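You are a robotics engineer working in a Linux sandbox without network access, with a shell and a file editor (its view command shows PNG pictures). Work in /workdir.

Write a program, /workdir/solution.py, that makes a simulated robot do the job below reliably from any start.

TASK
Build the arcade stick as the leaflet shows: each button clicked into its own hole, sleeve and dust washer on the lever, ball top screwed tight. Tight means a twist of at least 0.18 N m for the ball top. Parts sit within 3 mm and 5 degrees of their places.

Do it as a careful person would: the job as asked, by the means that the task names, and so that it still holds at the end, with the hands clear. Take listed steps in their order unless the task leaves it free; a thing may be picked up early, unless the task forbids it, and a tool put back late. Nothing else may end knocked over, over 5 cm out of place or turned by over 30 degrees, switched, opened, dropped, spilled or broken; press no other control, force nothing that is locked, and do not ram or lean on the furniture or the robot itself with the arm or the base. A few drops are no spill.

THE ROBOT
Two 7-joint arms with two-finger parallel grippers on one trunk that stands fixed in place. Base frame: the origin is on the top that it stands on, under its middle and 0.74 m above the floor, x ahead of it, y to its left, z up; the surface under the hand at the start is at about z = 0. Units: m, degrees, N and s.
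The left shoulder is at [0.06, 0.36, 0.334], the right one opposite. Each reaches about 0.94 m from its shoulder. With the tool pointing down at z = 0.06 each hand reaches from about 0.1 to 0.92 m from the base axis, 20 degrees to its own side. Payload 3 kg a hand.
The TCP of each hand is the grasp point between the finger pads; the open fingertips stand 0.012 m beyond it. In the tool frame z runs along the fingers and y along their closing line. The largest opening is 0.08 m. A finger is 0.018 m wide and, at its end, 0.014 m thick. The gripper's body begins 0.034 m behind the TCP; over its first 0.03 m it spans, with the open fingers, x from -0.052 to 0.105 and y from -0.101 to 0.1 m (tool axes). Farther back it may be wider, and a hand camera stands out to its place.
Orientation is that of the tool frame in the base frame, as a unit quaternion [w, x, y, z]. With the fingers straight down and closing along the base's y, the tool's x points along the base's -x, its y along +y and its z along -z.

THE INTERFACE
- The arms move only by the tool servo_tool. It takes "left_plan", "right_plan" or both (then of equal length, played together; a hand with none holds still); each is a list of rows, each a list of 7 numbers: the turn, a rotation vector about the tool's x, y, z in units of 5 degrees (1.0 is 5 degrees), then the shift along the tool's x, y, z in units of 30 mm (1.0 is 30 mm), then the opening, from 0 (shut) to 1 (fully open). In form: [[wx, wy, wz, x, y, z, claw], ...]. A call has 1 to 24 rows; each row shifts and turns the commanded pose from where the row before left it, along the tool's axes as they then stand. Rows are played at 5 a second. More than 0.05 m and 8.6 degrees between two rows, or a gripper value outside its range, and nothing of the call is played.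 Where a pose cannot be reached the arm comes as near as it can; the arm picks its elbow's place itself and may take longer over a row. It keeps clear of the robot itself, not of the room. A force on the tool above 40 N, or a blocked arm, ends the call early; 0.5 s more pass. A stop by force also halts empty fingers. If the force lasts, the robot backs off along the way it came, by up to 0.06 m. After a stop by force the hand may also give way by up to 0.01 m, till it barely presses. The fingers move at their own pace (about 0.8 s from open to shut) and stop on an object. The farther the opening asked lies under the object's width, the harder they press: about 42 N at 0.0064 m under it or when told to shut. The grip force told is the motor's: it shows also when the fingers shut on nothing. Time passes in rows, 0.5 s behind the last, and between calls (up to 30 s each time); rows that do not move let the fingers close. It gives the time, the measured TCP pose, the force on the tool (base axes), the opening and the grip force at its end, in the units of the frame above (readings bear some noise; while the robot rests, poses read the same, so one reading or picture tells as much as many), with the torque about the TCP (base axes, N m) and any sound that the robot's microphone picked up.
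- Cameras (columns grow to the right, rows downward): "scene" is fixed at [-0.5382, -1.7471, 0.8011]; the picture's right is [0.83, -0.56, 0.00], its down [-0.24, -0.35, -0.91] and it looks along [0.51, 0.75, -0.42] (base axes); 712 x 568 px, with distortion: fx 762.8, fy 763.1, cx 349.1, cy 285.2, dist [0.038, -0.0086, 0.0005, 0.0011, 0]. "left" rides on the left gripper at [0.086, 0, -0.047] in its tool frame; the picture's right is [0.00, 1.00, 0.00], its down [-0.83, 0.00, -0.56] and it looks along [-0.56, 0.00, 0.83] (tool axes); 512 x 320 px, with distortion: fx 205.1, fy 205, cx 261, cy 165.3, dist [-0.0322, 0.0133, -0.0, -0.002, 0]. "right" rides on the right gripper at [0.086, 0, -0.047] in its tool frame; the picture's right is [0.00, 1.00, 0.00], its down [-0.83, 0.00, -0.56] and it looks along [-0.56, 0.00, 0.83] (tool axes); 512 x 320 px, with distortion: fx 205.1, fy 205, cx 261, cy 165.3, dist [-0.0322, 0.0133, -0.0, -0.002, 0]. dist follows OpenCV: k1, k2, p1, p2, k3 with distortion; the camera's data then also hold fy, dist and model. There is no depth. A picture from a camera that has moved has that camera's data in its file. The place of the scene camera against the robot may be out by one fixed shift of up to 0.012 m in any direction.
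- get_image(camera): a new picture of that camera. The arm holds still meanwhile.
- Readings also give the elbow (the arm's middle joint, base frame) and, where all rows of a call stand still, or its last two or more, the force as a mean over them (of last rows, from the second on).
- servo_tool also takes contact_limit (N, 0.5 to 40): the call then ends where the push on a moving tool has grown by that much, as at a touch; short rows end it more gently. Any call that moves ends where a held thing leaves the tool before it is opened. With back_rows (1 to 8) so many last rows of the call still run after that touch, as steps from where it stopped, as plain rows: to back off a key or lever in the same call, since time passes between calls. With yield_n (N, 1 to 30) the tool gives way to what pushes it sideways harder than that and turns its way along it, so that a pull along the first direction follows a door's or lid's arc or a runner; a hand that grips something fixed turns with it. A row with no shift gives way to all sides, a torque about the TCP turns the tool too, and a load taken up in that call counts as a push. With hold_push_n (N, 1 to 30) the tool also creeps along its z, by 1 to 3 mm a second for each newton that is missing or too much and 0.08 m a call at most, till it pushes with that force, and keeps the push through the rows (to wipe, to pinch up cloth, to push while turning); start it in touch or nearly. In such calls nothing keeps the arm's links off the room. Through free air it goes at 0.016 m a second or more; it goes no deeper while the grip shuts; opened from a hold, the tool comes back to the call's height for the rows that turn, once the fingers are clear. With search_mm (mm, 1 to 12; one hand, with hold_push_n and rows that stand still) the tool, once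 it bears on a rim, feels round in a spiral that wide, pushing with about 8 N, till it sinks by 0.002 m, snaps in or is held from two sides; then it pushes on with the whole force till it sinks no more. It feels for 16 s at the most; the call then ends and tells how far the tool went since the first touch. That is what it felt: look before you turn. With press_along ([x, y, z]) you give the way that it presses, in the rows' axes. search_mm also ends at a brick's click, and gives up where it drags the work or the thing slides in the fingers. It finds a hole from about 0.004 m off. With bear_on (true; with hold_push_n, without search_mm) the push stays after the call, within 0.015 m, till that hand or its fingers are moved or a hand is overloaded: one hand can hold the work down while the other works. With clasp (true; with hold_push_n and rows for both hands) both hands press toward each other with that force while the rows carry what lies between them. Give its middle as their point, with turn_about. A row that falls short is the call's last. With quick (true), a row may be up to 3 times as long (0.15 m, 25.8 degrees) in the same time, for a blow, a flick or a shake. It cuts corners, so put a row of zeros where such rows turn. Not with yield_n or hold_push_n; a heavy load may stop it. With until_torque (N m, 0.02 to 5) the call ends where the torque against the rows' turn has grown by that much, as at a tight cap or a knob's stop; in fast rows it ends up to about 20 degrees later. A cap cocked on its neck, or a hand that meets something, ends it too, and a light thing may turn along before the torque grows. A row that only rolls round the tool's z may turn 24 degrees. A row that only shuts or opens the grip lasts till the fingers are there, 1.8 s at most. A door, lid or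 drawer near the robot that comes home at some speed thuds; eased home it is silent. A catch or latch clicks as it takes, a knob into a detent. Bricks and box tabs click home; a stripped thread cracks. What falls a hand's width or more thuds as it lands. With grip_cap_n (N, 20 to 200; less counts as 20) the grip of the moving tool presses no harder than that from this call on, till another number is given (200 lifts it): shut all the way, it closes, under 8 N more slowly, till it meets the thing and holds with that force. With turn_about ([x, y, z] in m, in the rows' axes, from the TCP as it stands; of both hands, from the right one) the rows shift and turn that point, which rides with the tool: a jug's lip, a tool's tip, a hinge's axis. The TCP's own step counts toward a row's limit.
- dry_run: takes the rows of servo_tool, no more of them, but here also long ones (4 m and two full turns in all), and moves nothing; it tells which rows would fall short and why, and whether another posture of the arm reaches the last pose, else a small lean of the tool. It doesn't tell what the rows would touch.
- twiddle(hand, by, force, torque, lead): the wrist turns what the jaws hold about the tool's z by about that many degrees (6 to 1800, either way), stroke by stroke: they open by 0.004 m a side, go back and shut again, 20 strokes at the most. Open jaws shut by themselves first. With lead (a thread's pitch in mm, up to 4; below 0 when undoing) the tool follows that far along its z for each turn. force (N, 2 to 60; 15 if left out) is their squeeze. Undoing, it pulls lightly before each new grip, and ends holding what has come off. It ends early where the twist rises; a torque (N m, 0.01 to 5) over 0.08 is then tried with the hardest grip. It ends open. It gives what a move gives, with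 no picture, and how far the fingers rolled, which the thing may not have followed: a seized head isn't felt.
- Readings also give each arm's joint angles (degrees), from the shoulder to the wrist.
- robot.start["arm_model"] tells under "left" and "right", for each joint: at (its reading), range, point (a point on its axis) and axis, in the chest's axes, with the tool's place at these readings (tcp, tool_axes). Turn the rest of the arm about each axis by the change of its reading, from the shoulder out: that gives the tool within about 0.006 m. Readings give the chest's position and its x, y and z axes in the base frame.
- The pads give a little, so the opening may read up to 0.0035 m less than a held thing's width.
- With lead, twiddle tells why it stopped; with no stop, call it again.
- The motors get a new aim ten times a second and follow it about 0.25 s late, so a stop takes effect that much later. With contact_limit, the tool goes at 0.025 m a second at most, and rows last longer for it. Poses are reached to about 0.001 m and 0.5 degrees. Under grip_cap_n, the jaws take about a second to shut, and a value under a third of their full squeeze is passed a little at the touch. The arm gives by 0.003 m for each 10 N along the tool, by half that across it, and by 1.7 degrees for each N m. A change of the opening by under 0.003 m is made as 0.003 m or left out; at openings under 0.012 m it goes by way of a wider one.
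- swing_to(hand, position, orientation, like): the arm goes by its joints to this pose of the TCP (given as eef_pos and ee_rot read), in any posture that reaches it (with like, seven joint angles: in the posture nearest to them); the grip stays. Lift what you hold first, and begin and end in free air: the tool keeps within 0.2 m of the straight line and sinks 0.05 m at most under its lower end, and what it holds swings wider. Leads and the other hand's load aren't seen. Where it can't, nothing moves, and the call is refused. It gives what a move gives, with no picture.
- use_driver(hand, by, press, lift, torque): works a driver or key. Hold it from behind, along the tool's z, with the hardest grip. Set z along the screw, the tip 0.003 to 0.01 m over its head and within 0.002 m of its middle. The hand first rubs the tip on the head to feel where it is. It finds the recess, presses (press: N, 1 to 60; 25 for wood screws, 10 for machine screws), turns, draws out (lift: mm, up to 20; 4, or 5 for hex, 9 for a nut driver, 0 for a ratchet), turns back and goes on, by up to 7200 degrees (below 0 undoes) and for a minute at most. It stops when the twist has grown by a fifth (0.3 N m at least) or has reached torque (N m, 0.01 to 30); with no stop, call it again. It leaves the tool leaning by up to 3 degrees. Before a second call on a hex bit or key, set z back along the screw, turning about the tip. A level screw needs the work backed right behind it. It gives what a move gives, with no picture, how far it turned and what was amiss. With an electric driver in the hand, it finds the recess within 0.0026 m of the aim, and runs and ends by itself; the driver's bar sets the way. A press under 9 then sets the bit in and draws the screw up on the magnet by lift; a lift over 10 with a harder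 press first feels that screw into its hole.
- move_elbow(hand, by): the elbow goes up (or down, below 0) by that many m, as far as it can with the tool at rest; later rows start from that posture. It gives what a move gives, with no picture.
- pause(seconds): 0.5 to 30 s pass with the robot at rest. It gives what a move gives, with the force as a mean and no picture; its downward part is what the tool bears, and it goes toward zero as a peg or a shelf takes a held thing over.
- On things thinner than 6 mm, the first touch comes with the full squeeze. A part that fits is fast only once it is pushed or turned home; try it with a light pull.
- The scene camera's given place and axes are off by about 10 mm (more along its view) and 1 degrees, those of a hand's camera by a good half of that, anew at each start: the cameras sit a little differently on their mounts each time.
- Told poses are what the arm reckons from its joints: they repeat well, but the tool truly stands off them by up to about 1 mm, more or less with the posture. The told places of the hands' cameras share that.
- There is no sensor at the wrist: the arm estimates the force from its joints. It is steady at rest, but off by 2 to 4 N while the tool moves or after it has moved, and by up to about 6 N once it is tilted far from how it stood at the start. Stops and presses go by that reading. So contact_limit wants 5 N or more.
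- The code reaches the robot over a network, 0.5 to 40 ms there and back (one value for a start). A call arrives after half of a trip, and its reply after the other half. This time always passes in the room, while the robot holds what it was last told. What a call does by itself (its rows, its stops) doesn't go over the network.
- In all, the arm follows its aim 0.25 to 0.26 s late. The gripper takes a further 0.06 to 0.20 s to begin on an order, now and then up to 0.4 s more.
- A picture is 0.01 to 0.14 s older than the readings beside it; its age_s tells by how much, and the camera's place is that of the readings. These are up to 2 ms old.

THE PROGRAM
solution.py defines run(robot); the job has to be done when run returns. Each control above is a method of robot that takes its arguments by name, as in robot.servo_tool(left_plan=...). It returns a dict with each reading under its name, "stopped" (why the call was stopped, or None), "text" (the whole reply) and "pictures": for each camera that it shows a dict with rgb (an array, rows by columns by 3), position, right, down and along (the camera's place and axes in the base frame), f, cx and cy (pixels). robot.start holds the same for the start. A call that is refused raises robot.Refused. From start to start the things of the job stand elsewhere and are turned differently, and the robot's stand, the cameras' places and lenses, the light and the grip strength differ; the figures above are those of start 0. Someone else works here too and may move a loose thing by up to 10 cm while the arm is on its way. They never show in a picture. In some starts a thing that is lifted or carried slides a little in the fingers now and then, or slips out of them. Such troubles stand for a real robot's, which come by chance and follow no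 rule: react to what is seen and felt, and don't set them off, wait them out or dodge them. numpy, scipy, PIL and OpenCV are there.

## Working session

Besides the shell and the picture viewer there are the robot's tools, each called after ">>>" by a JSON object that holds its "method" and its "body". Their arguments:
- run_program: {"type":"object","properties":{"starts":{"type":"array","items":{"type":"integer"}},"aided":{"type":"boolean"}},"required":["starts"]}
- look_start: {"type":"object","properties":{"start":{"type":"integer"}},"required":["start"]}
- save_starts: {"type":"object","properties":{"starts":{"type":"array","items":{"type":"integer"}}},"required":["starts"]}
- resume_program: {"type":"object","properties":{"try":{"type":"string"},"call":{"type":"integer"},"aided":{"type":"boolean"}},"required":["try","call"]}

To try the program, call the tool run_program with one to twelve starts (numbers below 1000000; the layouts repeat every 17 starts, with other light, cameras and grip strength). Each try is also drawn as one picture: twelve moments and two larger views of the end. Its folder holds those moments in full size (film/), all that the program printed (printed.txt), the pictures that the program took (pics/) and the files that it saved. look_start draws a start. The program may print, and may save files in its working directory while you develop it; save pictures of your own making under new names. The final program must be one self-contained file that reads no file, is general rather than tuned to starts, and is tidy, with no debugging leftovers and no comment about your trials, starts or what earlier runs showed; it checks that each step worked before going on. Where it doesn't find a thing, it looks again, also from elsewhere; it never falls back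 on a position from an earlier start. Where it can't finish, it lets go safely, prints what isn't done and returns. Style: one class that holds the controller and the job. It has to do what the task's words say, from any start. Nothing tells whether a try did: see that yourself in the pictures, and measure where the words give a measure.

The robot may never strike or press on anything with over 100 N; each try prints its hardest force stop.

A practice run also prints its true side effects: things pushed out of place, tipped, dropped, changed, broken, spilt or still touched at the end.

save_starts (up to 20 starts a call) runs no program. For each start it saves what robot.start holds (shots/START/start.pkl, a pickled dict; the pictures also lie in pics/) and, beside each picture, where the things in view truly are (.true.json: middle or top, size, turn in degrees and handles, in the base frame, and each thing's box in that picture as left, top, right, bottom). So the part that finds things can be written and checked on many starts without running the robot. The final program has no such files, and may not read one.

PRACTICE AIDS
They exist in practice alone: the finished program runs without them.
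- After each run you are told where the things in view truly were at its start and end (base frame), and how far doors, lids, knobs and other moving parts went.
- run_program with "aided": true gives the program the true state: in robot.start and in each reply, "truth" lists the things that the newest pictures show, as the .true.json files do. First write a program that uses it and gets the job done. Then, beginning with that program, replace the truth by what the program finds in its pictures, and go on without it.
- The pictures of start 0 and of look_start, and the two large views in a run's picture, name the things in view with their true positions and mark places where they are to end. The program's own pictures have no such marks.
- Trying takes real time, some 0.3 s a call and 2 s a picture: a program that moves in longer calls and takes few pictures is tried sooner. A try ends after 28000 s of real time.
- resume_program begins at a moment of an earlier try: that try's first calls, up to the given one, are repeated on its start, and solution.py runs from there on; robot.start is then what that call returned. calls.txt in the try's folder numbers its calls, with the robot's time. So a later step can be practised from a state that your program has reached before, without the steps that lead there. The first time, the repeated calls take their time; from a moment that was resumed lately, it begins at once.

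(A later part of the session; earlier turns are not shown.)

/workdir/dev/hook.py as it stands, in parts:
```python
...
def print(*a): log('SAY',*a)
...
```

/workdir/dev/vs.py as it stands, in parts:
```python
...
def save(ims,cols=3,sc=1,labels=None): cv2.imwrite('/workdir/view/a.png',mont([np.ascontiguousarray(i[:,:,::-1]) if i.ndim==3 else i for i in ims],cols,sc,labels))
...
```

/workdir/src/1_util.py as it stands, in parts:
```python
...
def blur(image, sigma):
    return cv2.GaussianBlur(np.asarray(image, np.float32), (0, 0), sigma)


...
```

>>> {"method": "run_program", "body": {"starts": [510,514,515,518,519,520,521,523,524,525]}}

```text
start 510: the program ran to its end; ended at 664 s after 434 calls; force stops 2, the hardest at 40 N; side effects: none; picture: runs/042_start510/film.png
truly, at the start (base frame, m): arcade stick case middle [0.361, -0.445, 0.044], turned -88.0 degrees; shaft sleeve middle [0.184, -0.227, 0.015], turned 22.0 degrees; dust washer middle [0.33, -0.227, 0.023], turned 91.0 degrees; orange arcade button middle [0.187, -0.538, 0.017], turned 84.0 degrees; pink arcade button middle [0.199, -0.727, 0.017], turned -146.0 degrees; white arcade button middle [0.105, -0.563, 0.017], turned -47.0 degrees; teal arcade button middle [0.288, -0.709, 0.017], turned 31.0 degrees; blue arcade button middle [0.17, -0.431, 0.017], turned 142.0 degrees; yellow arcade button middle [0.205, -0.624, 0.017], turned -78.0 degrees; ball top middle [0.422, -0.226, 0.027], turned 162.0 degrees; wiring chart middle [0.639, 0.16, 0.14], turned -90.0 degrees; switch board middle [0.51, 0.16, 0.031], turned -90.0 degrees; green plug middle [0.414, 0.021, 0.006], turned 90.0 degrees; blue plug middle [0.414, -0.036, 0.006], turned 90.0 degrees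; green plug middle [0.414, 0.076, 0.006], turned 90.0 degrees; blue plug middle [0.414, -0.091, 0.006], turned 90.0 degrees
truly, at the end (base frame, m): arcade stick case middle [0.362, -0.445, 0.044], turned -88.0 degrees; shaft sleeve middle [0.367, -0.367, 0.063], turned 49.0 degrees; dust washer middle [0.367, -0.368, 0.053], turned 102.0 degrees; orange arcade button middle [0.355, -0.491, 0.045], turned 116.0 degrees; pink arcade button middle [0.395, -0.537, 0.045], turned -86.0 degrees; white arcade button middle [0.34, -0.452, 0.045], turned 23.0 degrees; teal arcade button middle [0.397, -0.496, 0.045], turned 83.0 degrees; blue arcade button middle [0.353, -0.532, 0.045], turned 114.0 degrees; yellow arcade button middle [0.382, -0.456, 0.045], turned -85.0 degrees; ball top middle [0.368, -0.367, 0.095], turned 144.0 degrees
The ball top withstands a twist of at least 0.22 N m.
The arcade stick is built.

start 514: the program ran to its end; ended at 865 s after 557 calls; force stops 0; side effects: none; picture: runs/042_start514/film.png
truly, at the start (base frame, m): arcade stick case middle [0.33, -0.109, 0.044], turned -87.0 degrees; shaft sleeve middle [0.446, -0.096, 0.015], turned -80.0 degrees; dust washer middle [0.268, 0.125, 0.023], turned 113.0 degrees; orange arcade button middle [0.241, -0.341, 0.017], turned -93.0 degrees; pink arcade button middle [0.106, -0.175, 0.017], turned 127.0 degrees; white arcade button middle [0.469, -0.315, 0.017], turned 1.0 degrees; teal arcade button middle [0.199, -0.24, 0.017], turned 31.0 degrees; blue arcade button middle [0.192, -0.179, 0.017], turned -67.0 degrees; yellow arcade button middle [0.441, -0.383, 0.017], turned -80.0 degrees; ball top middle [0.156, 0.165, 0.017], turned -66.0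 degrees; arcade stick leaflet middle [0.574, -0.062, 0.133], turned -90.0 degrees; gamepad leaflet middle [0.469, -0.66, 0.133], turned -90.0 degrees; blue plug middle [0.414, 0.209, 0.006], turned 90.0 degrees; blue plug middle [0.414, 0.264, 0.006], turned 90.0 degrees
truly, at the end (base frame, m): arcade stick case middle [0.331, -0.109, 0.044], turned -87.0 degrees; shaft sleeve middle [0.336, -0.032, 0.063], turned -88.0 degrees; dust washer middle [0.336, -0.031, 0.053], turned 92.0 degrees; orange arcade button middle [0.325, -0.156, 0.045], turned -91.0 degrees; pink arcade button middle [0.366, -0.201, 0.045], turned 165.0 degrees; white arcade button middle [0.309, -0.116, 0.045], turned 132.0 degrees; teal arcade button middle [0.367, -0.16, 0.045], turned -3.0 degrees; blue arcade button middle [0.324, -0.197, 0.045], turned -74.0 degrees; yellow arcade button middle [0.352, -0.12, 0.045], turned -51.0 degrees; ball top middle [0.336, -0.031, 0.095], turned -24.0 degrees
The ball top withstands a twist of at least 0.20 N m.
The arcade stick is built.

start 515: the program ran to its end; ended at 603 s after 392 calls; force stops 0; side effects: none; picture: runs/042_start515/film.png
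truly, at the start (base frame, m): arcade stick case middle [0.277, -0.15, 0.044], turned 91.0 degrees; shaft sleeve middle [0.391, 0.031, 0.015], turned 180.0 degrees; dust washer middle [0.371, 0.118, 0.023], turned 95.0 degrees; orange arcade button middle [0.427, -0.363, 0.017], turned -150.0 degrees; pink arcade button middle [0.308, -0.347, 0.017], turned 92.0 degrees; white arcade button middle [0.245, -0.351, 0.017], turned 98.0 degrees; teal arcade button middle [0.41, -0.092, 0.017], turned -139.0 degrees; blue arcade button middle [0.444, -0.251, 0.017], turned -166.0 degrees; yellow arcade button middle [0.437, -0.153, 0.017], turned 97.0 degrees; ball top middle [0.205, 0.154, 0.017], turned 1.0 degrees; gamepad leaflet middle [0.469, -0.66, 0.133], turned -90.0 degrees; arcade stick leaflet middle [0.603, -0.172, 0.133], turned -95.0 degrees; peg block middle [0.371, 0.118, 0.014], turned -85.0 degrees; blue plug middle [0.414, 0.209, 0.006], turned 90.0 degrees; blue plug middle [0.414, 0.264, 0.006], turned 90.0 degrees
truly, at the end (base frame, m): arcade stick case middle [0.276, -0.149, 0.044], turned 91.0 degrees; shaft sleeve middle [0.27, -0.227, 0.063], turned 146.0 degrees; dust washer middle [0.27, -0.228, 0.053], turned 28.0 degrees; orange arcade button middle [0.284, -0.103, 0.045], turned -68.0 degrees; pink arcade button middle [0.244, -0.057, 0.045], turned 98.0 degrees; white arcade button middle [0.298, -0.143, 0.045], turned 83.0 degrees; teal arcade button middle [0.242, -0.098, 0.045], turned 169.0 degrees; blue arcade button middle [0.286, -0.062, 0.045], turned -169.0 degrees; yellow arcade button middle [0.256, -0.137, 0.045], turned 101.0 degrees; ball top middle [0.27, -0.227, 0.095], turned -16.0 degrees
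The ball top withstands a twist of at least 0.29 N m.
The arcade stick is built.

start 518: the program ran to its end; ended at 668 s after 451 calls; force stops 1, the hardest at 40 N; side effects: none; picture: runs/042_start518/film.png
truly, at the start (base frame, m): arcade stick case middle [0.356, -0.114, 0.044], turned -86.0 degrees; dust washer middle [0.33, 0.085, 0.023], turned 90.0 degrees; pink arcade button middle [0.411, -0.408, 0.017], turned 104.0 degrees; white arcade button middle [0.198, -0.31, 0.017], turned -49.0 degrees; teal arcade button middle [0.203, -0.103, 0.017], turned 60.0 degrees; blue arcade button middle [0.26, -0.297, 0.017], turned 110.0 degrees; yellow arcade button middle [0.284, -0.388, 0.017], turned 162.0 degrees; ball top middle [0.363, 0.166, 0.017], turned -113.0 degrees; arcade stick leaflet middle [0.58, -0.145, 0.133], turned -95.0 degrees; gamepad leaflet middle [0.469, -0.66, 0.133], turned -90.0 degrees; peg block middle [0.33, 0.085, 0.014], turned -90.0 degrees; blue plug middle [0.414, 0.209, 0.006], turned 90.0 degrees
truly, at the end (base frame, m): arcade stick case middle [0.356, -0.114, 0.044], turned -86.0 degrees; shaft sleeve middle [0.359, -0.035, 0.063], turned -57.0 degrees; dust washer middle [0.359, -0.035, 0.053], turned 82.0 degrees; orange arcade button middle [0.351, -0.161, 0.045], turned 164.0 degrees; pink arcade button middle [0.394, -0.205, 0.045], turned 84.0 degrees; white arcade button middle [0.335, -0.122, 0.045], turned -83.0 degrees; teal arcade button middle [0.394, -0.164, 0.045], turned 27.0 degrees; blue arcade button middle [0.351, -0.202, 0.045], turned 159.0 degrees; yellow arcade button middle [0.377, -0.125, 0.045], turned 139.0 degrees; ball top middle [0.359, -0.036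, 0.095], turned -140.0 degrees
yellow: the left arm was held up: out of reach
The ball top withstands a twist of at least 0.31 N m.
The arcade stick is built.

start 519: the program ran to its end; ended at 651 s after 430 calls; force stops 0; side effects: none; picture: runs/042_start519/film.png
truly, at the start (base frame, m): arcade stick case middle [0.236, -0.125, 0.044], turned -130.0 degrees; shaft sleeve middle [0.288, 0.077, 0.025], turned -94.0 degrees; dust washer middle [0.33, 0.085, 0.023], turned 90.0 degrees; orange arcade button middle [0.198, -0.354, 0.017], turned 150.0 degrees; pink arcade button middle [0.29, -0.388, 0.017], turned 100.0 degrees; white arcade button middle [0.371, -0.338, 0.017], turned 98.0 degrees; teal arcade button middle [0.275, -0.322, 0.017], turned -174.0 degrees; blue arcade button middle [0.463, -0.254, 0.017], turned 79.0 degrees; yellow arcade button middle [0.517, -0.337, 0.017], turned -149.0 degrees; ball top middle [0.333, 0.163, 0.017], turned -34.0 degrees; gamepad leaflet middle [0.469, -0.66, 0.133], turned -90.0 degrees; arcade stick leaflet middle [0.613, -0.075, 0.133], turned -91.0 degrees; peg block middle [0.33, 0.085, 0.014], turned -90.0 degrees; blue plug middle [0.414, 0.209, 0.006], turned 90.0 degrees
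truly, at the end (base frame, m): arcade stick case middle [0.236, -0.125, 0.044], turned -130.0 degrees; shaft sleeve middle [0.292, -0.07, 0.063], turned -80.0 degrees; dust washer middle [0.292, -0.071, 0.053], turned 57.0 degrees; orange arcade button middle [0.2, -0.155, 0.045], turned 114.0 degrees; pink arcade button middle [0.2, -0.216, 0.045], turned 67.0 degrees; white arcade button middle [0.215, -0.115, 0.045], turned 78.0 degrees; teal arcade button middle [0.229, -0.186, 0.045], turned -158.0 degrees; blue arcade button middle [0.172, -0.184, 0.045], turned -48.0 degrees; yellow arcade button middle [0.244, -0.147, 0.045], turned -119.0 degrees; ball top middle [0.293, -0.07, 0.095], turned -31.0 degrees
The ball top withstands a twist of at least 0.30 N m.
The arcade stick is built.

start 520: the program ran to its end; ended at 658 s after 440 calls; force stops 4, the hardest at 40 N; side effects: none; picture: runs/042_start520/film.png
truly, at the start (base frame, m): arcade stick case middle [0.367, -0.403, 0.044], turned -89.0 degrees; shaft sleeve middle [0.568, -0.221, 0.015], turned 148.0 degrees; dust washer middle [0.33, -0.215, 0.023], turned 90.0 degrees; orange arcade button middle [0.247, -0.511, 0.017], turned 180.0 degrees; pink arcade button middle [0.252, -0.591, 0.017], turned -43.0 degrees; white arcade button middle [0.18, -0.509, 0.017], turned -61.0 degrees; teal arcade button middle [0.094, -0.561, 0.017], turned -56.0 degrees; blue arcade button middle [0.359, -0.632, 0.017], turned 130.0 degrees; yellow arcade button middle [0.128, -0.664, 0.017], turned -159.0 degrees; ball top middle [0.138, -0.245, 0.017], turned 54.0 degrees; wiring chart middle [0.639, 0.16, 0.14], turned -90.0 degrees; blue plug middle [0.414, -0.036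, 0.006], turned 90.0 degrees; blue plug middle [0.414, -0.091, 0.006], turned 90.0 degrees; green plug middle [0.414, 0.021, 0.006], turned 90.0 degrees; switch board middle [0.51, 0.16, 0.031], turned -90.0 degrees; green plug middle [0.414, 0.076, 0.006], turned 90.0 degrees
truly, at the end (base frame, m): arcade stick case middle [0.367, -0.403, 0.044], turned -89.0 degrees; shaft sleeve middle [0.374, -0.325, 0.063], turned 62.0 degrees; dust washer middle [0.374, -0.325, 0.053], turned 87.0 degrees; orange arcade button middle [0.36, -0.449, 0.045], turned -140.0 degrees; pink arcade button middle [0.4, -0.495, 0.045], turned 0.0 degrees; white arcade button middle [0.345, -0.409, 0.045], turned -99.0 degrees; teal arcade button middle [0.402, -0.454, 0.045], turned -139.0 degrees; blue arcade button middle [0.358, -0.49, 0.045], turned 99.0 degrees; yellow arcade button middle [0.388, -0.414, 0.045], turned -111.0 degrees; ball top middle [0.374, -0.325, 0.095], turned 142.0 degrees
The ball top withstands a twist of at least 0.26 N m.
The arcade stick is built.

start 521: the program ran to its end; ended at 821 s after 549 calls; force stops 3, the hardest at 40 N; side effects: none; picture: runs/042_start521/film.png
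truly, at the start (base frame, m): arcade stick case middle [0.358, -0.418, 0.044], turned -87.0 degrees; shaft sleeve middle [0.37, -0.21, 0.025], turned -69.0 degrees; dust washer middle [0.322, -0.226, 0.023], turned 91.0 degrees; orange arcade button middle [0.162, -0.416, 0.017], turned -15.0 degrees; pink arcade button middle [0.416, -0.652, 0.017], turned -163.0 degrees; white arcade button middle [0.281, -0.623, 0.017], turned 14.0 degrees; teal arcade button middle [0.089, -0.703, 0.017], turned 127.0 degrees; blue arcade button middle [0.227, -0.526, 0.017], turned 125.0 degrees; yellow arcade button middle [0.232, -0.69, 0.017], turned 44.0 degrees; ball top middle [0.191, -0.26, 0.017], turned -105.0 degrees; blue plug middle [0.414, -0.091, 0.006], turned 90.0 degrees; blue plug middle [0.414, -0.036, 0.006], turned 90.0 degrees; wiring chart middle [0.639, 0.16, 0.14], turned -90.0 degrees; green plug middle [0.414, 0.021, 0.006], turned 90.0 degrees; green plug middle [0.414, 0.076, 0.006], turned 90.0 degrees; switch board middle [0.51, 0.16, 0.031], turned -90.0 degrees
truly, at the end (base frame, m): arcade stick case middle [0.357, -0.417, 0.044], turned -87.0 degrees; shaft sleeve middle [0.361, -0.339, 0.063], turned -70.0 degrees; dust washer middle [0.361, -0.34, 0.053], turned 91.0 degrees; orange arcade button middle [0.352, -0.464, 0.045], turned 54.0 degrees; pink arcade button middle [0.394, -0.508, 0.045], turned -149.0 degrees; white arcade button middle [0.336, -0.424, 0.045], turned -148.0 degrees; teal arcade button middle [0.394, -0.467, 0.045], turned -21.0 degrees; blue arcade button middle [0.351, -0.505, 0.045], turned 57.0 degrees; yellow arcade button middle [0.378, -0.428, 0.045], turned 130.0 degrees; ball top middle [0.361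, -0.339, 0.095], turned 4.0 degrees
teal: it sits askew and doesn't go down
teal: it sits askew and doesn't go down
orange: it isn't where it was
orange: the right arm would fall short
orange: the right arm would fall short
The ball top withstands a twist of at least 0.22 N m.
The arcade stick is built.

start 523: the program ran to its end; ended at 591 s after 388 calls; force stops 2, the hardest at 40 N; side effects: none; picture: runs/042_start523/film.png
truly, at the start (base frame, m): arcade stick case middle [0.348, -0.41, 0.044], turned -91.0 degrees; shaft sleeve middle [0.189, -0.479, 0.015], turned 42.0 degrees; dust washer middle [0.308, -0.203, 0.023], turned 94.0 degrees; orange arcade button middle [0.3, -0.616, 0.017], turned -18.0 degrees; pink arcade button middle [0.1, -0.719, 0.017], turned -140.0 degrees; white arcade button middle [0.411, -0.617, 0.017], turned -9.0 degrees; teal arcade button middle [0.197, -0.622, 0.017], turned -15.0 degrees; blue arcade button middle [0.293, -0.696, 0.017], turned -4.0 degrees; yellow arcade button middle [0.356, -0.632, 0.017], turned 94.0 degrees; ball top middle [0.411, -0.131, 0.017], turned -81.0 degrees; wiring chart middle [0.639, 0.16, 0.14], turned -90.0 degrees; blue plug middle [0.414, -0.036, 0.006], turned 90.0 degrees; switch board middle [0.51, 0.16, 0.031], turned -90.0 degrees; green plug middle [0.414, 0.021, 0.006], turned 90.0 degrees; blue plug middle [0.414, -0.091, 0.006], turned 90.0 degrees; green plug middle [0.414, 0.076, 0.006], turned 90.0 degrees
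truly, at the end (base frame, m): arcade stick case middle [0.348, -0.41, 0.044], turned -90.0 degrees; shaft sleeve middle [0.357, -0.333, 0.063], turned -174.0 degrees; dust washer middle [0.356, -0.333, 0.053], turned 95.0 degrees; orange arcade button middle [0.339, -0.456, 0.045], turned 143.0 degrees; pink arcade button middle [0.378, -0.504, 0.045], turned -71.0 degrees; white arcade button middle [0.326, -0.416, 0.045], turned -127.0 degrees; teal arcade button middle [0.381, -0.463, 0.045], turned 4.0 degrees; blue arcade button middle [0.336, -0.497, 0.045], turned 20.0 degrees; yellow arcade button middle [0.368, -0.422, 0.045], turned 127.0 degrees; ball top middle [0.356, -0.332, 0.095], turned -161.0 degrees
The ball top withstands a twist of at least 0.23 N m.
The arcade stick is built.

start 524: the program ran to its end; ended at 654 s after 444 calls; force stops 0; side effects: none; picture: runs/042_start524/film.png
truly, at the start (base frame, m): arcade stick case middle [0.347, -0.146, 0.044], turned -89.0 degrees; shaft sleeve middle [0.263, 0.17, 0.015], turned 8.0 degrees; dust washer middle [0.35, 0.066, 0.023], turned 78.0 degrees; orange arcade button middle [0.219, -0.314, 0.017], turned 109.0 degrees; pink arcade button middle [0.165, -0.152, 0.017], turned 5.0 degrees; white arcade button middle [0.251, -0.45, 0.017], turned -27.0 degrees; teal arcade button middle [0.447, -0.388, 0.017], turned -28.0 degrees; blue arcade button middle [0.328, -0.356, 0.017], turned 91.0 degrees; yellow arcade button middle [0.209, -0.227, 0.017], turned 83.0 degrees; ball top middle [0.209, 0.002, 0.017], turned 39.0 degrees; arcade stick leaflet middle [0.59, -0.093, 0.133], turned -97.0 degrees; gamepad leaflet middle [0.469, -0.66, 0.133], turned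 -90.0 degrees; peg block middle [0.35, 0.066, 0.014], turned -102.0 degrees
truly, at the end (base frame, m): arcade stick case middle [0.347, -0.145, 0.044], turned -89.0 degrees; shaft sleeve middle [0.353, -0.067, 0.063], turned -17.0 degrees; dust washer middle [0.353, -0.066, 0.053], turned 70.0 degrees; orange arcade button middle [0.339, -0.191, 0.045], turned 158.0 degrees; pink arcade button middle [0.379, -0.237, 0.045], turned 33.0 degrees; white arcade button middle [0.325, -0.151, 0.045], turned -9.0 degrees; teal arcade button middle [0.381, -0.196, 0.045], turned -20.0 degrees; blue arcade button middle [0.337, -0.232, 0.045], turned 110.0 degrees; yellow arcade button middle [0.367, -0.157, 0.045], turned 123.0 degrees; ball top middle [0.354, -0.067, 0.095], turned 30.0 degrees
pink: it isn't where it was
The ball top withstands a twist of at least 0.22 N m.
The arcade stick is built.

start 525: the program ran to its end; ended at 688 s after 469 calls; force stops 1, the hardest at 40 N; side effects: none; picture: runs/042_start525/film.png
truly, at the start (base frame, m): arcade stick case middle [0.299, -0.115, 0.044], turned -85.0 degrees; shaft sleeve middle [0.101, -0.127, 0.015], turned 73.0 degrees; dust washer middle [0.367, 0.119, 0.023], turned 88.0 degrees; orange arcade button middle [0.266, -0.43, 0.017], turned -66.0 degrees; pink arcade button middle [0.268, -0.298, 0.017], turned -165.0 degrees; white arcade button middle [0.208, -0.316, 0.017], turned 5.0 degrees; teal arcade button middle [0.556, -0.363, 0.017], turned -43.0 degrees; blue arcade button middle [0.393, -0.311, 0.017], turned -176.0 degrees; yellow arcade button middle [0.473, -0.383, 0.017], turned -135.0 degrees; ball top middle [0.276, 0.103, 0.027], turned 93.0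 degrees; gamepad leaflet middle [0.469, -0.66, 0.133], turned -90.0 degrees; arcade stick leaflet middle [0.584, -0.106, 0.133], turned -88.0 degrees; peg block middle [0.367, 0.119, 0.014], turned -92.0 degrees; blue plug middle [0.414, 0.209, 0.006], turned 90.0 degrees
truly, at the end (base frame, m): arcade stick case middle [0.299, -0.115, 0.044], turned -85.0 degrees; shaft sleeve middle [0.3, -0.036, 0.063], turned 99.0 degrees; dust washer middle [0.3, -0.035, 0.053], turned 62.0 degrees; orange arcade button middle [0.295, -0.161, 0.045], turned 18.0 degrees; pink arcade button middle [0.338, -0.204, 0.045], turned -136.0 degrees; white arcade button middle [0.277, -0.123, 0.045], turned -35.0 degrees; teal arcade button middle [0.337, -0.163, 0.045], turned 57.0 degrees; blue arcade button middle [0.296, -0.202, 0.045], turned 146.0 degrees; yellow arcade button middle [0.32, -0.125, 0.045], turned 103.0 degrees; ball top middle [0.299, -0.036, 0.095], turned 162.0 degrees
The ball top withstands a twist of at least 0.23 N m.
The arcade stick is built.
```

```bash
cd /workdir && cp solution.py dev/final_042.py; ls runs/042_start514 runs/042_start514/film; python3 - <<'E'
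from PIL import Image
import glob
fs=sorted(glob.glob('runs/042_*/film.png')); W=Image.new('RGB',(5*320,2*320))
for k,f in enumerate(fs):
    l=sorted(glob.glob(f[:-4]+'/*.png')+glob.glob(f[:-4]+'/*.jpg'))
    if k==0: print(l,[Image.open(x).size for x in l[-3:]])
E
```

```text
runs/042_start514:
calls.txt
film
film.png
pics
printed.txt
solution.py

runs/042_start514/film:
00_0s.png
01_38s.png
02_80s.png
03_120s.png
04_151s.png
05_213s.png
06_269s.png
07_375s.png
08_465s.png
09_640s.png
10_751s.png
11_865s.png
['runs/042_start510/film/00_0s.png', 'runs/042_start510/film/01_25s.png', 'runs/042_start510/film/02_55s.png', 'runs/042_start510/film/03_108s.png', 'runs/042_start510/film/04_136s.png', 'runs/042_start510/film/05_176s.png', 'runs/042_start510/film/06_221s.png', 'runs/042_start510/film/07_278s.png', 'runs/042_start510/film/08_346s.png', 'runs/042_start510/film/09_452s.png', 'runs/042_start510/film/10_558s.png', 'runs/042_start510/film/11_664s.png'] [(640, 400), (640, 400), (640, 400)]
```

```bash
cd /workdir && cat > dev/ends.py <<'E'
from PIL import Image, ImageDraw
import glob,sys,numpy as np,cv2
fs=sorted(glob.glob(f'runs/{sys.argv[1]}_*/film')); W=Image.new('RGB',(5*300,300*((len(fs)+4)//5)))
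for k,f in enumerate(fs):
    im=Image.open(sorted(glob.glob(f+'/*.png'))[-1]).convert('RGB'); h=cv2.cvtColor(np.array(im),cv2.COLOR_RGB2HSV)
    m=cv2.blur(((abs(h[...,0]*2.-255)<20)&(h[...,1]>70)).astype('f4'),(91,91)); y,x=np.unravel_index(cv2.blur(m,(31,31)).argmax(),m.shape)
    c=im.crop((x-110,y-110,x+110,y+110)).resize((300,300),Image.LANCZOS); ImageDraw.Draw(c).text((4,4),f.split('start')[1][:-5],fill='red'); W.paste(c,(k%5*300,k//5*300))
W.save('view/ends.png')
E
python3 dev/ends.py 042
```

```text
(no output)
```

View /workdir/view/ends.png

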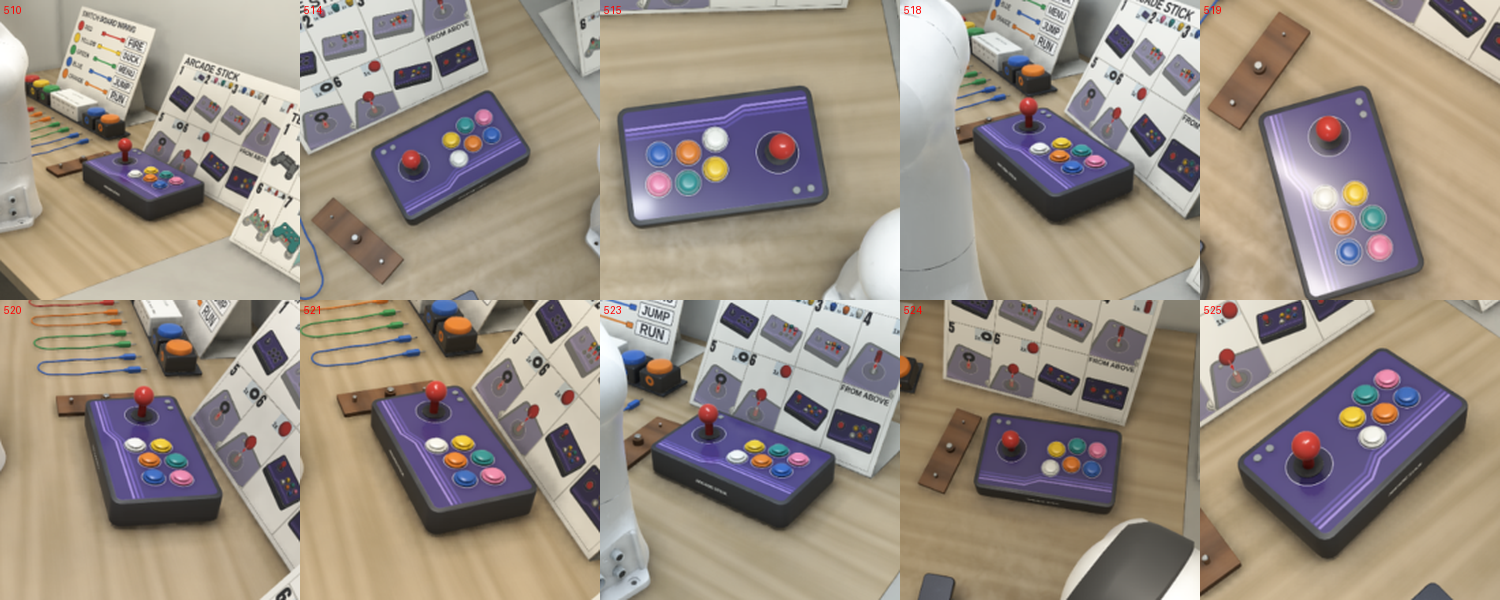

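>>> {"method": "run_program", "body": {"starts": [85001,170002,255003,340006,425007,510012,595016,680000,765004,850011]}}

```text
start 85001: the program ran to its end; ended at 831 s after 548 calls; force stops 0; side effects: none; picture: runs/043_start85001/film.png
truly, at the start (base frame, m): arcade stick case middle [0.324, -0.234, 0.044], turned -96.0 degrees; shaft sleeve middle [0.447, -0.222, 0.015], turned 35.0 degrees; dust washer middle [0.349, -0.025, 0.023], turned 95.0 degrees; orange arcade button middle [0.196, -0.423, 0.017], turned 105.0 degrees; pink arcade button middle [0.243, -0.49, 0.017], turned -70.0 degrees; white arcade button middle [0.092, -0.228, 0.017], turned 135.0 degrees; teal arcade button middle [0.169, -0.211, 0.017], turned 69.0 degrees; blue arcade button middle [0.152, -0.512, 0.017], turned 80.0 degrees; yellow arcade button middle [0.431, -0.47, 0.017], turned 152.0 degrees; ball top middle [0.181, -0.036, 0.017], turned -38.0 degrees; arcade stick leaflet middle [0.582, -0.217, 0.133], turned -90.0 degrees; peg block middle [0.349, -0.025, 0.014], turned -85.0 degrees; blue plug middle [0.414, 0.109, 0.006], turned 90.0 degrees; blue plug middle [0.414, 0.164, 0.006], turned 90.0 degrees; gamepad leaflet middle [0.469, -0.76, 0.133], turned -90.0 degrees
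truly, at the end (base frame, m): arcade stick case middle [0.323, -0.234, 0.044], turned -95.0 degrees; shaft sleeve middle [0.338, -0.157, 0.063], turned 4.0 degrees; dust washer middle [0.339, -0.157, 0.053], turned 54.0 degrees; orange arcade button middle [0.311, -0.279, 0.045], turned 142.0 degrees; pink arcade button middle [0.346, -0.329, 0.045], turned -18.0 degrees; white arcade button middle [0.301, -0.238, 0.045], turned 30.0 degrees; teal arcade button middle [0.352, -0.289, 0.045], turned 98.0 degrees; blue arcade button middle [0.304, -0.319, 0.045], turned -162.0 degrees; yellow arcade button middle [0.342, -0.247, 0.045], turned 160.0 degrees; ball top middle [0.338, -0.157, 0.095], turned 69.0 degrees
blue: the left camera can't be brought there
washer: it doesn't go in
The ball top withstands a twist of at least 0.20 N m.
The arcade stick is built.

start 170002: the program ran to its end; ended at 610 s after 432 calls; force stops 1, the hardest at 40 N; side effects: none; picture: runs/043_start170002/film.png
truly, at the start (base frame, m): arcade stick case middle [0.35, -0.147, 0.044], turned -87.0 degrees; shaft sleeve middle [0.354, 0.024, 0.015], turned -176.0 degrees; dust washer middle [0.281, 0.086, 0.023], turned 89.0 degrees; orange arcade button middle [0.167, -0.045, 0.017], turned -52.0 degrees; pink arcade button middle [0.344, -0.341, 0.017], turned -83.0 degrees; white arcade button middle [0.2, -0.241, 0.017], turned 173.0 degrees; teal arcade button middle [0.215, -0.295, 0.017], turned 77.0 degrees; blue arcade button middle [0.25, -0.409, 0.017], turned -58.0 degrees; yellow arcade button middle [0.435, -0.336, 0.017], turned 170.0 degrees; ball top middle [0.234, 0.168, 0.017], turned 137.0 degrees; arcade stick leaflet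 middle [0.606, -0.164, 0.133], turned -83.0 degrees; gamepad leaflet middle [0.469, -0.66, 0.133], turned -90.0 degrees
truly, at the end (base frame, m): arcade stick case middle [0.35, -0.146, 0.044], turned -87.0 degrees; shaft sleeve middle [0.353, -0.068, 0.063], turned 171.0 degrees; dust washer middle [0.353, -0.068, 0.053], turned 82.0 degrees; orange arcade button middle [0.344, -0.192, 0.045], turned -146.0 degrees; pink arcade button middle [0.386, -0.237, 0.045], turned -75.0 degrees; white arcade button middle [0.328, -0.153, 0.045], turned 146.0 degrees; teal arcade button middle [0.386, -0.196, 0.045], turned 97.0 degrees; blue arcade button middle [0.343, -0.234, 0.045], turned -56.0 degrees; yellow arcade button middle [0.37, -0.157, 0.045], turned -168.0 degrees; ball top middle [0.354, -0.068, 0.095], turned 160.0 degrees
teal: it isn't where it was
The ball top withstands a twist of at least 0.26 N m.
The arcade stick is built.

start 255003: the program ran to its end; ended at 745 s after 496 calls; force stops 3, the hardest at 40 N; side effects: none; picture: runs/043_start255003/film.png
truly, at the start (base frame, m): arcade stick case middle [0.351, -0.459, 0.044], turned -94.0 degrees; shaft sleeve middle [0.197, -0.401, 0.015], turned -27.0 degrees; dust washer middle [0.371, -0.25, 0.023], turned 91.0 degrees; orange arcade button middle [0.179, -0.722, 0.017], turned 1.0 degrees; pink arcade button middle [0.203, -0.596, 0.017], turned 30.0 degrees; white arcade button middle [0.208, -0.474, 0.017], turned -98.0 degrees; teal arcade button middle [0.14, -0.632, 0.017], turned -92.0 degrees; blue arcade button middle [0.277, -0.675, 0.017], turned 102.0 degrees; yellow arcade button middle [0.42, -0.662, 0.017], turned -170.0 degrees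; ball top middle [0.203, -0.24, 0.017], turned -8.0 degrees; blue plug middle [0.414, -0.091, 0.006], turned 90.0 degrees; blue plug middle [0.414, -0.036, 0.006], turned 90.0 degrees; wiring chart middle [0.639, 0.16, 0.14], turned -90.0 degrees; green plug middle [0.414, 0.021, 0.006], turned 90.0 degrees; green plug middle [0.414, 0.076, 0.006], turned 90.0 degrees; switch board middle [0.51, 0.16, 0.031], turned -90.0 degrees
truly, at the end (base frame, m): arcade stick case middle [0.349, -0.445, 0.044], turned -91.0 degrees; shaft sleeve middle [0.359, -0.368, 0.063], turned -65.0 degrees; dust washer middle [0.358, -0.368, 0.053], turned 96.0 degrees; orange arcade button middle [0.339, -0.491, 0.045], turned 55.0 degrees; pink arcade button middle [0.377, -0.539, 0.045], turned 91.0 degrees; white arcade button middle [0.326, -0.45, 0.045], turned -55.0 degrees; teal arcade button middle [0.381, -0.498, 0.045], turned -86.0 degrees; blue arcade button middle [0.335, -0.532, 0.045], turned 96.0 degrees; yellow arcade button middle [0.368, -0.457, 0.045], turned -164.0 degrees; ball top middle [0.359, -0.367, 0.095], turned -137.0 degrees
ball: the case isn't where it was
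The ball top withstands a twist of at least 0.32 N m.
The arcade stick is built.

start 340006: the program ran to its end; ended at 648 s after 452 calls; force stops 3, the hardest at 40 N; side effects: none; picture: runs/043_start340006/film.png
truly, at the start (base frame, m): arcade stick case middle [0.347, -0.104, 0.044], turned -90.0 degrees; shaft sleeve middle [0.204, -0.116, 0.015], turned 157.0 degrees; dust washer middle [0.289, 0.123, 0.023], turned 99.0 degrees; orange arcade button middle [0.119, -0.141, 0.017], turned -117.0 degrees; pink arcade button middle [0.25, -0.43, 0.017], turned 126.0 degrees; white arcade button middle [0.194, -0.171, 0.017], turned -76.0 degrees; teal arcade button middle [0.261, -0.331, 0.017], turned 136.0 degrees; blue arcade button middle [0.371, -0.324, 0.017], turned 63.0 degrees; yellow arcade button middle [0.392, -0.389, 0.017], turned -88.0 degrees; ball top middle [0.519, 0.081, 0.017], turned 152.0 degrees; arcade stick leaflet middle [0.592, -0.2, 0.133], turned -87.0 degrees; gamepad leaflet middle [0.469, -0.66, 0.133], turned -90.0 degrees; blue plug middle [0.414, 0.209, 0.006], turned 90.0 degrees
truly, at the end (base frame, m): arcade stick case middle [0.346, -0.104, 0.044], turned -90.0 degrees; shaft sleeve middle [0.354, -0.026, 0.063], turned 152.0 degrees; dust washer middle [0.354, -0.026, 0.053], turned 81.0 degrees; orange arcade button middle [0.338, -0.15, 0.045], turned 175.0 degrees; pink arcade button middle [0.377, -0.197, 0.045], turned 130.0 degrees; white arcade button middle [0.324, -0.11, 0.045], turned -112.0 degrees; teal arcade button middle [0.38, -0.156, 0.045], turned 155.0 degrees; blue arcade button middle [0.335, -0.191, 0.045], turned 82.0 degrees; yellow arcade button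 middle [0.366, -0.116, 0.045], turned 9.0 degrees; ball top middle [0.354, -0.026, 0.095], turned -1.0 degrees
The ball top withstands a twist of at least 0.25 N m.
The arcade stick is built.

start 425007: the program ran to its end; ended at 673 s after 449 calls; force stops 2, the hardest at 40 N; side effects: none; picture: runs/043_start425007/film.png
truly, at the start (base frame, m): arcade stick case middle [0.356, -0.125, 0.044], turned -86.0 degrees; shaft sleeve middle [0.083, -0.042, 0.015], turned -166.0 degrees; dust washer middle [0.253, 0.115, 0.023], turned 112.0 degrees; orange arcade button middle [0.212, -0.248, 0.017], turned 46.0 degrees; pink arcade button middle [0.313, -0.33, 0.017], turned -19.0 degrees; white arcade button middle [0.184, -0.039, 0.017], turned -23.0 degrees; teal arcade button middle [0.37, -0.393, 0.017], turned 160.0 degrees; blue arcade button middle [0.149, -0.166, 0.017], turned 125.0 degrees; yellow arcade button middle [0.576, -0.38, 0.017], turned 75.0 degrees; ball top middle [0.4, 0.137, 0.017], turned 149.0 degrees; arcade stick leaflet middle [0.567, -0.096, 0.133], turned -89.0 degrees; gamepad leaflet middle [0.469, -0.66, 0.133], turned -90.0 degrees; blue plug middle [0.414, 0.209, 0.006], turned 90.0 degrees
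truly, at the end (base frame, m): arcade stick case middle [0.307, -0.09, 0.044], turned -87.0 degrees; shaft sleeve middle [0.312, -0.012, 0.063], turned -147.0 degrees; dust washer middle [0.312, -0.011, 0.053], turned 94.0 degrees; orange arcade button middle [0.301, -0.136, 0.045], turned -171.0 degrees; pink arcade button middle [0.342, -0.181, 0.045], turned 23.0 degrees; white arcade button middle [0.285, -0.097, 0.045], turned -66.0 degrees; teal arcade button middle [0.343, -0.14, 0.045], turned -152.0 degrees; blue arcade button middle [0.3, -0.177, 0.045], turned 130.0 degrees; yellow arcade button middle [0.328, -0.101, 0.045], turned 116.0 degrees; ball top middle [0.311, -0.011, 0.095], turned 99.0 degrees
pink: the case isn't where it was
sleeve: it can't be found
The ball top withstands a twist of at least 0.27 N m.
The arcade stick is built.

start 510012: the program ran to its end; ended at 643 s after 459 calls; force stops 2, the hardest at 40 N; side effects: none; picture: runs/043_start510012/film.png
truly, at the start (base frame, m): arcade stick case middle [0.342, -0.138, 0.044], turned -88.0 degrees; shaft sleeve middle [0.221, -0.11, 0.015], turned -71.0 degrees; dust washer middle [0.302, 0.106, 0.023], turned 116.0 degrees; orange arcade button middle [0.532, -0.352, 0.017], turned -110.0 degrees; pink arcade button middle [0.277, -0.345, 0.017], turned 94.0 degrees; white arcade button middle [0.458, -0.374, 0.017], turned -100.0 degrees; teal arcade button middle [0.153, -0.184, 0.017], turned -114.0 degrees; blue arcade button middle [0.09, -0.163, 0.017], turned -22.0 degrees; yellow arcade button middle [0.268, -0.414, 0.017], turned -43.0 degrees; ball top middle [0.439, 0.144, 0.017], turned 13.0 degrees; arcade stick leaflet middle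 [0.588, -0.071, 0.133], turned -87.0 degrees; gamepad leaflet middle [0.469, -0.66, 0.133], turned -90.0 degrees
truly, at the end (base frame, m): arcade stick case middle [0.341, -0.138, 0.044], turned -88.0 degrees; shaft sleeve middle [0.346, -0.06, 0.063], turned -70.0 degrees; dust washer middle [0.346, -0.06, 0.053], turned 101.0 degrees; orange arcade button middle [0.335, -0.184, 0.045], turned -103.0 degrees; pink arcade button middle [0.375, -0.23, 0.045], turned 97.0 degrees; white arcade button middle [0.319, -0.145, 0.045], turned -94.0 degrees; teal arcade button middle [0.377, -0.189, 0.045], turned 176.0 degrees; blue arcade button middle [0.333, -0.225, 0.045], turned 34.0 degrees; yellow arcade button middle [0.361, -0.149, 0.045], turned -22.0 degrees; ball top middle [0.346, -0.06, 0.095], turned 148.0 degrees
pink: it isn't where it was
The ball top withstands a twist of at least 0.30 N m.
The arcade stick is built.

start 595016: the program ran to its end; ended at 771 s after 514 calls; force stops 2, the hardest at 40 N; side effects: none; picture: runs/043_start595016/film.png
truly, at the start (base frame, m): arcade stick case middle [0.34, -0.33, 0.044], turned -90.0 degrees; shaft sleeve middle [0.136, -0.145, 0.015], turned -57.0 degrees; dust washer middle [0.33, -0.115, 0.023], turned 90.0 degrees; orange arcade button middle [0.193, -0.361, 0.017], turned 45.0 degrees; pink arcade button middle [0.175, -0.258, 0.017], turned -142.0 degrees; white arcade button middle [0.246, -0.591, 0.017], turned -72.0 degrees; blue arcade button middle [0.388, -0.6, 0.017], turned 4.0 degrees; yellow arcade button middle [0.353, -0.515, 0.017], turned -67.0 degrees; ball top middle [0.451, -0.154, 0.017], turned 91.0 degrees; blue plug middle [0.414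, 0.008, 0.006], turned 90.0 degrees; arcade stick leaflet middle [0.605, -0.283, 0.133], turned -95.0 degrees; peg block middle [0.33, -0.115, 0.014], turned -90.0 degrees; blue plug middle [0.414, 0.064, 0.006], turned 90.0 degrees; green plug middle [0.414, 0.12, 0.006], turned 90.0 degrees; blue lead middle [0.294, 0.036, 0.003]; green plug middle [0.414, 0.176, 0.006], turned 90.0 degrees
truly, at the end (base frame, m): arcade stick case middle [0.34, -0.33, 0.044], turned -90.0 degrees; shaft sleeve middle [0.348, -0.252, 0.063], turned 109.0 degrees; dust washer middle [0.348, -0.253, 0.053], turned 97.0 degrees; orange arcade button middle [0.332, -0.376, 0.045], turned -24.0 degrees; pink arcade button middle [0.371, -0.423, 0.045], turned -95.0 degrees; white arcade button middle [0.318, -0.336, 0.045], turned -68.0 degrees; teal arcade button middle [0.374, -0.382, 0.045], turned 54.0 degrees; blue arcade button middle [0.329, -0.417, 0.045], turned 26.0 degrees; yellow arcade button middle [0.36, -0.342, 0.045], turned -21.0 degrees; ball top middle [0.348, -0.252, 0.095], turned 38.0 degrees
white: it sits askew and doesn't go down
sleeve: it has slipped from the fingers
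sleeve: the left arm was held up: stopped in row 2 (left hand): the arm was blocked (arm near the robot's body); the commanded pose is now the measured one
The ball top withstands a twist of at least 0.23 N m.
The arcade stick is built.

start 680000: the program ran to its end; ended at 673 s after 462 calls; force stops 2, the hardest at 40 N; side effects: none; picture: runs/043_start680000/film.png
truly, at the start (base frame, m): arcade stick case middle [0.361, -0.445, 0.044], turned -88.0 degrees; shaft sleeve middle [0.184, -0.227, 0.015], turned 22.0 degrees; dust washer middle [0.33, -0.227, 0.023], turned 91.0 degrees; orange arcade button middle [0.187, -0.538, 0.017], turned 84.0 degrees; pink arcade button middle [0.199, -0.727, 0.017], turned -146.0 degrees; white arcade button middle [0.105, -0.563, 0.017], turned -47.0 degrees; teal arcade button middle [0.288, -0.709, 0.017], turned 31.0 degrees; blue arcade button middle [0.17, -0.431, 0.017], turned 142.0 degrees; yellow arcade button middle [0.205, -0.624, 0.017], turned -78.0 degrees; ball top middle [0.422, -0.226, 0.027], turned 162.0 degrees; wiring chart middle [0.639, 0.16, 0.14], turned -90.0 degrees; switch board middle [0.51, 0.16, 0.031], turned -90.0 degrees; blue plug middle [0.414, -0.036, 0.006], turned 90.0 degrees; green plug middle [0.414, 0.021, 0.006], turned 90.0 degrees; blue plug middle [0.414, -0.091, 0.006], turned 90.0 degrees; green plug middle [0.414, 0.076, 0.006], turned 90.0 degrees
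truly, at the end (base frame, m): arcade stick case middle [0.362, -0.445, 0.044], turned -88.0 degrees; shaft sleeve middle [0.367, -0.366, 0.063], turned 50.0 degrees; dust washer middle [0.368, -0.367, 0.053], turned 92.0 degrees; orange arcade button middle [0.355, -0.491, 0.045], turned 123.0 degrees; pink arcade button middle [0.395, -0.537, 0.045], turned -105.0 degrees; white arcade button middle [0.34, -0.451, 0.045], turned 31.0 degrees; teal arcade button middle [0.397, -0.496, 0.045], turned 98.0 degrees; blue arcade button middle [0.353, -0.532, 0.045], turned 108.0 degrees; yellow arcade button middle [0.382, -0.456, 0.045], turned -93.0 degrees; ball top middle [0.367, -0.366, 0.095], turned -146.0 degrees
sleeve: it has slipped from the fingers
The ball top withstands a twist of at least 0.36 N m.
The arcade stick is built.

start 765004: the program ran to its end; ended at 925 s after 596 calls; force stops 1, the hardest at 40 N; side effects: none; picture: runs/043_start765004/film.png
truly, at the start (base frame, m): arcade stick case middle [0.33, -0.109, 0.044], turned -87.0 degrees; shaft sleeve middle [0.446, -0.096, 0.015], turned -80.0 degrees; dust washer middle [0.268, 0.125, 0.023], turned 113.0 degrees; orange arcade button middle [0.241, -0.341, 0.017], turned -93.0 degrees; pink arcade button middle [0.106, -0.175, 0.017], turned 127.0 degrees; white arcade button middle [0.469, -0.315, 0.017], turned 1.0 degrees; teal arcade button middle [0.199, -0.24, 0.017], turned 31.0 degrees; blue arcade button middle [0.192, -0.179, 0.017], turned -67.0 degrees; yellow arcade button middle [0.441, -0.383, 0.017], turned -80.0 degrees; ball top middle [0.156, 0.165, 0.017], turned -66.0 degrees; arcade stick leaflet middle [0.574, -0.062, 0.133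], turned -90.0 degrees; gamepad leaflet middle [0.469, -0.66, 0.133], turned -90.0 degrees; blue plug middle [0.414, 0.209, 0.006], turned 90.0 degrees
truly, at the end (base frame, m): arcade stick case middle [0.33, -0.109, 0.044], turned -87.0 degrees; shaft sleeve middle [0.334, -0.03, 0.063], turned -58.0 degrees; dust washer middle [0.334, -0.03, 0.053], turned 93.0 degrees; orange arcade button middle [0.324, -0.155, 0.045], turned -73.0 degrees; pink arcade button middle [0.366, -0.2, 0.045], turned 160.0 degrees; white arcade button middle [0.308, -0.116, 0.045], turned 132.0 degrees; teal arcade button middle [0.367, -0.159, 0.045], turned -6.0 degrees; blue arcade button middle [0.324, -0.196, 0.045], turned -77.0 degrees; yellow arcade button middle [0.35, -0.119, 0.045], turned -49.0 degrees; ball top middle [0.333, -0.03, 0.095], turned -21.0 degrees
The ball top withstands a twist of at least 0.26 N m.
The arcade stick is built.

start 850011: the program ran to its end; ended at 777 s after 520 calls; force stops 3, the hardest at 40 N; side effects: none; picture: runs/043_start850011/film.png
truly, at the start (base frame, m): arcade stick case middle [0.358, -0.418, 0.044], turned -87.0 degrees; shaft sleeve middle [0.37, -0.211, 0.025], turned -69.0 degrees; dust washer middle [0.322, -0.227, 0.023], turned 91.0 degrees; orange arcade button middle [0.162, -0.416, 0.017], turned -15.0 degrees; pink arcade button middle [0.416, -0.652, 0.017], turned -163.0 degrees; white arcade button middle [0.281, -0.623, 0.017], turned 14.0 degrees; teal arcade button middle [0.088, -0.703, 0.017], turned 127.0 degrees; blue arcade button middle [0.227, -0.526, 0.017], turned 125.0 degrees; yellow arcade button middle [0.232, -0.69, 0.017], turned 44.0 degrees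; ball top middle [0.191, -0.26, 0.017], turned -106.0 degrees; arcade stick leaflet middle [0.577, -0.44, 0.133], turned -90.0 degrees; wiring chart middle [0.639, 0.16, 0.14], turned -90.0 degrees; blue plug middle [0.414, -0.036, 0.006], turned 90.0 degrees; blue plug middle [0.414, -0.092, 0.006], turned 90.0 degrees; switch board middle [0.51, 0.16, 0.031], turned -90.0 degrees; peg block middle [0.322, -0.227, 0.014], turned -89.0 degrees
truly, at the end (base frame, m): arcade stick case middle [0.358, -0.417, 0.044], turned -87.0 degrees; shaft sleeve middle [0.362, -0.339, 0.063], turned -87.0 degrees; dust washer middle [0.362, -0.34, 0.053], turned 90.0 degrees; orange arcade button middle [0.352, -0.463, 0.045], turned -129.0 degrees; pink arcade button middle [0.393, -0.508, 0.045], turned -159.0 degrees; white arcade button middle [0.336, -0.424, 0.045], turned -151.0 degrees; teal arcade button middle [0.394, -0.467, 0.045], turned -112.0 degrees; blue arcade button middle [0.351, -0.505, 0.045], turned 55.0 degrees; yellow arcade button middle [0.378, -0.428, 0.045], turned 118.0 degrees; ball top middle [0.362, -0.339, 0.095], turned 53.0 degrees
orange: the right arm would fall short
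orange: it sits askew and doesn't go down
orange: it sits askew and doesn't go down
The ball top withstands a twist of at least 0.23 N m.
The arcade stick is built.
```

```bash
cd /workdir; python3 dev/ends.py 043; ls runs/043_start255003/pics | tail -42 | grep png | tr '\n' ' '; ls runs/043_start255003/film runs/043_start595016/film runs/043_start425007/film | tr '\n' ' '; echo; grep -n get_image runs/043_start255003/calls.txt | tail -22 | cut -d: -f2 | awk '{printf "%s@%s ",$1,$2}'; cat runs/043_start255003/pics/$(ls runs/043_start255003/pics | grep json | tail -1) | head -c 600
```

```text
317_right.png 324_left.png 332_left.png 347_right.png 354_left.png 357_left.png 363_left.png 365_left.png 370_left.png 375_left.png 388_left.png 390_left.png 393_left.png 396_left.png 400_left.png 404_left.png 412_left.png 432_right.png 434_right.png 441_left.png 542_left.png runs/043_start255003/film: 00_0s.png 01_25s.png 02_75s.png 03_98s.png 04_128s.png 05_180s.png 06_226s.png 07_315s.png 08_395s.png 09_492s.png 10_680s.png 11_745s.png  runs/043_start425007/film: 00_0s.png 01_24s.png 02_73s.png 03_97s.png 04_126s.png 05_158s.png 06_224s.png 07_281s.png 08_349s.png 09_434s.png 10_600s.png 11_673s.png  runs/043_start595016/film: 00_0s.png 01_23s.png 02_77s.png 03_98s.png 04_142s.png 05_180s.png 06_256s.png 07_321s.png 08_443s.png 09_548s.png 10_714s.png 11_771s.png 
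269@411.8 271@415.5 277@424.2 285@435.6 298@467.6 305@479.8 308@484.0 312@492.1 314@497.0 317@504.4 322@509.3 334@529.9 336@533.5 339@537.2 342@541.7 345@547.5 349@550.1 357@565.5 376@599.4 378@604.4 384@612.2 482@738.4 {"position": [0.2851, -0.4063, 0.1876], "right": [-0.4733, 0.8809, -0.0021], "down": [0.7279, 0.3925, 0.5623], "along": [0.4961, 0.2646, -0.827], "f": 205.1, "cx": 261.0, "cy": 165.3, "fy": 205.0, "dist": [-0.0322, 0.0133, -0.0, -0.002, 0], "model": "radial", "age_s": 0.014}
```

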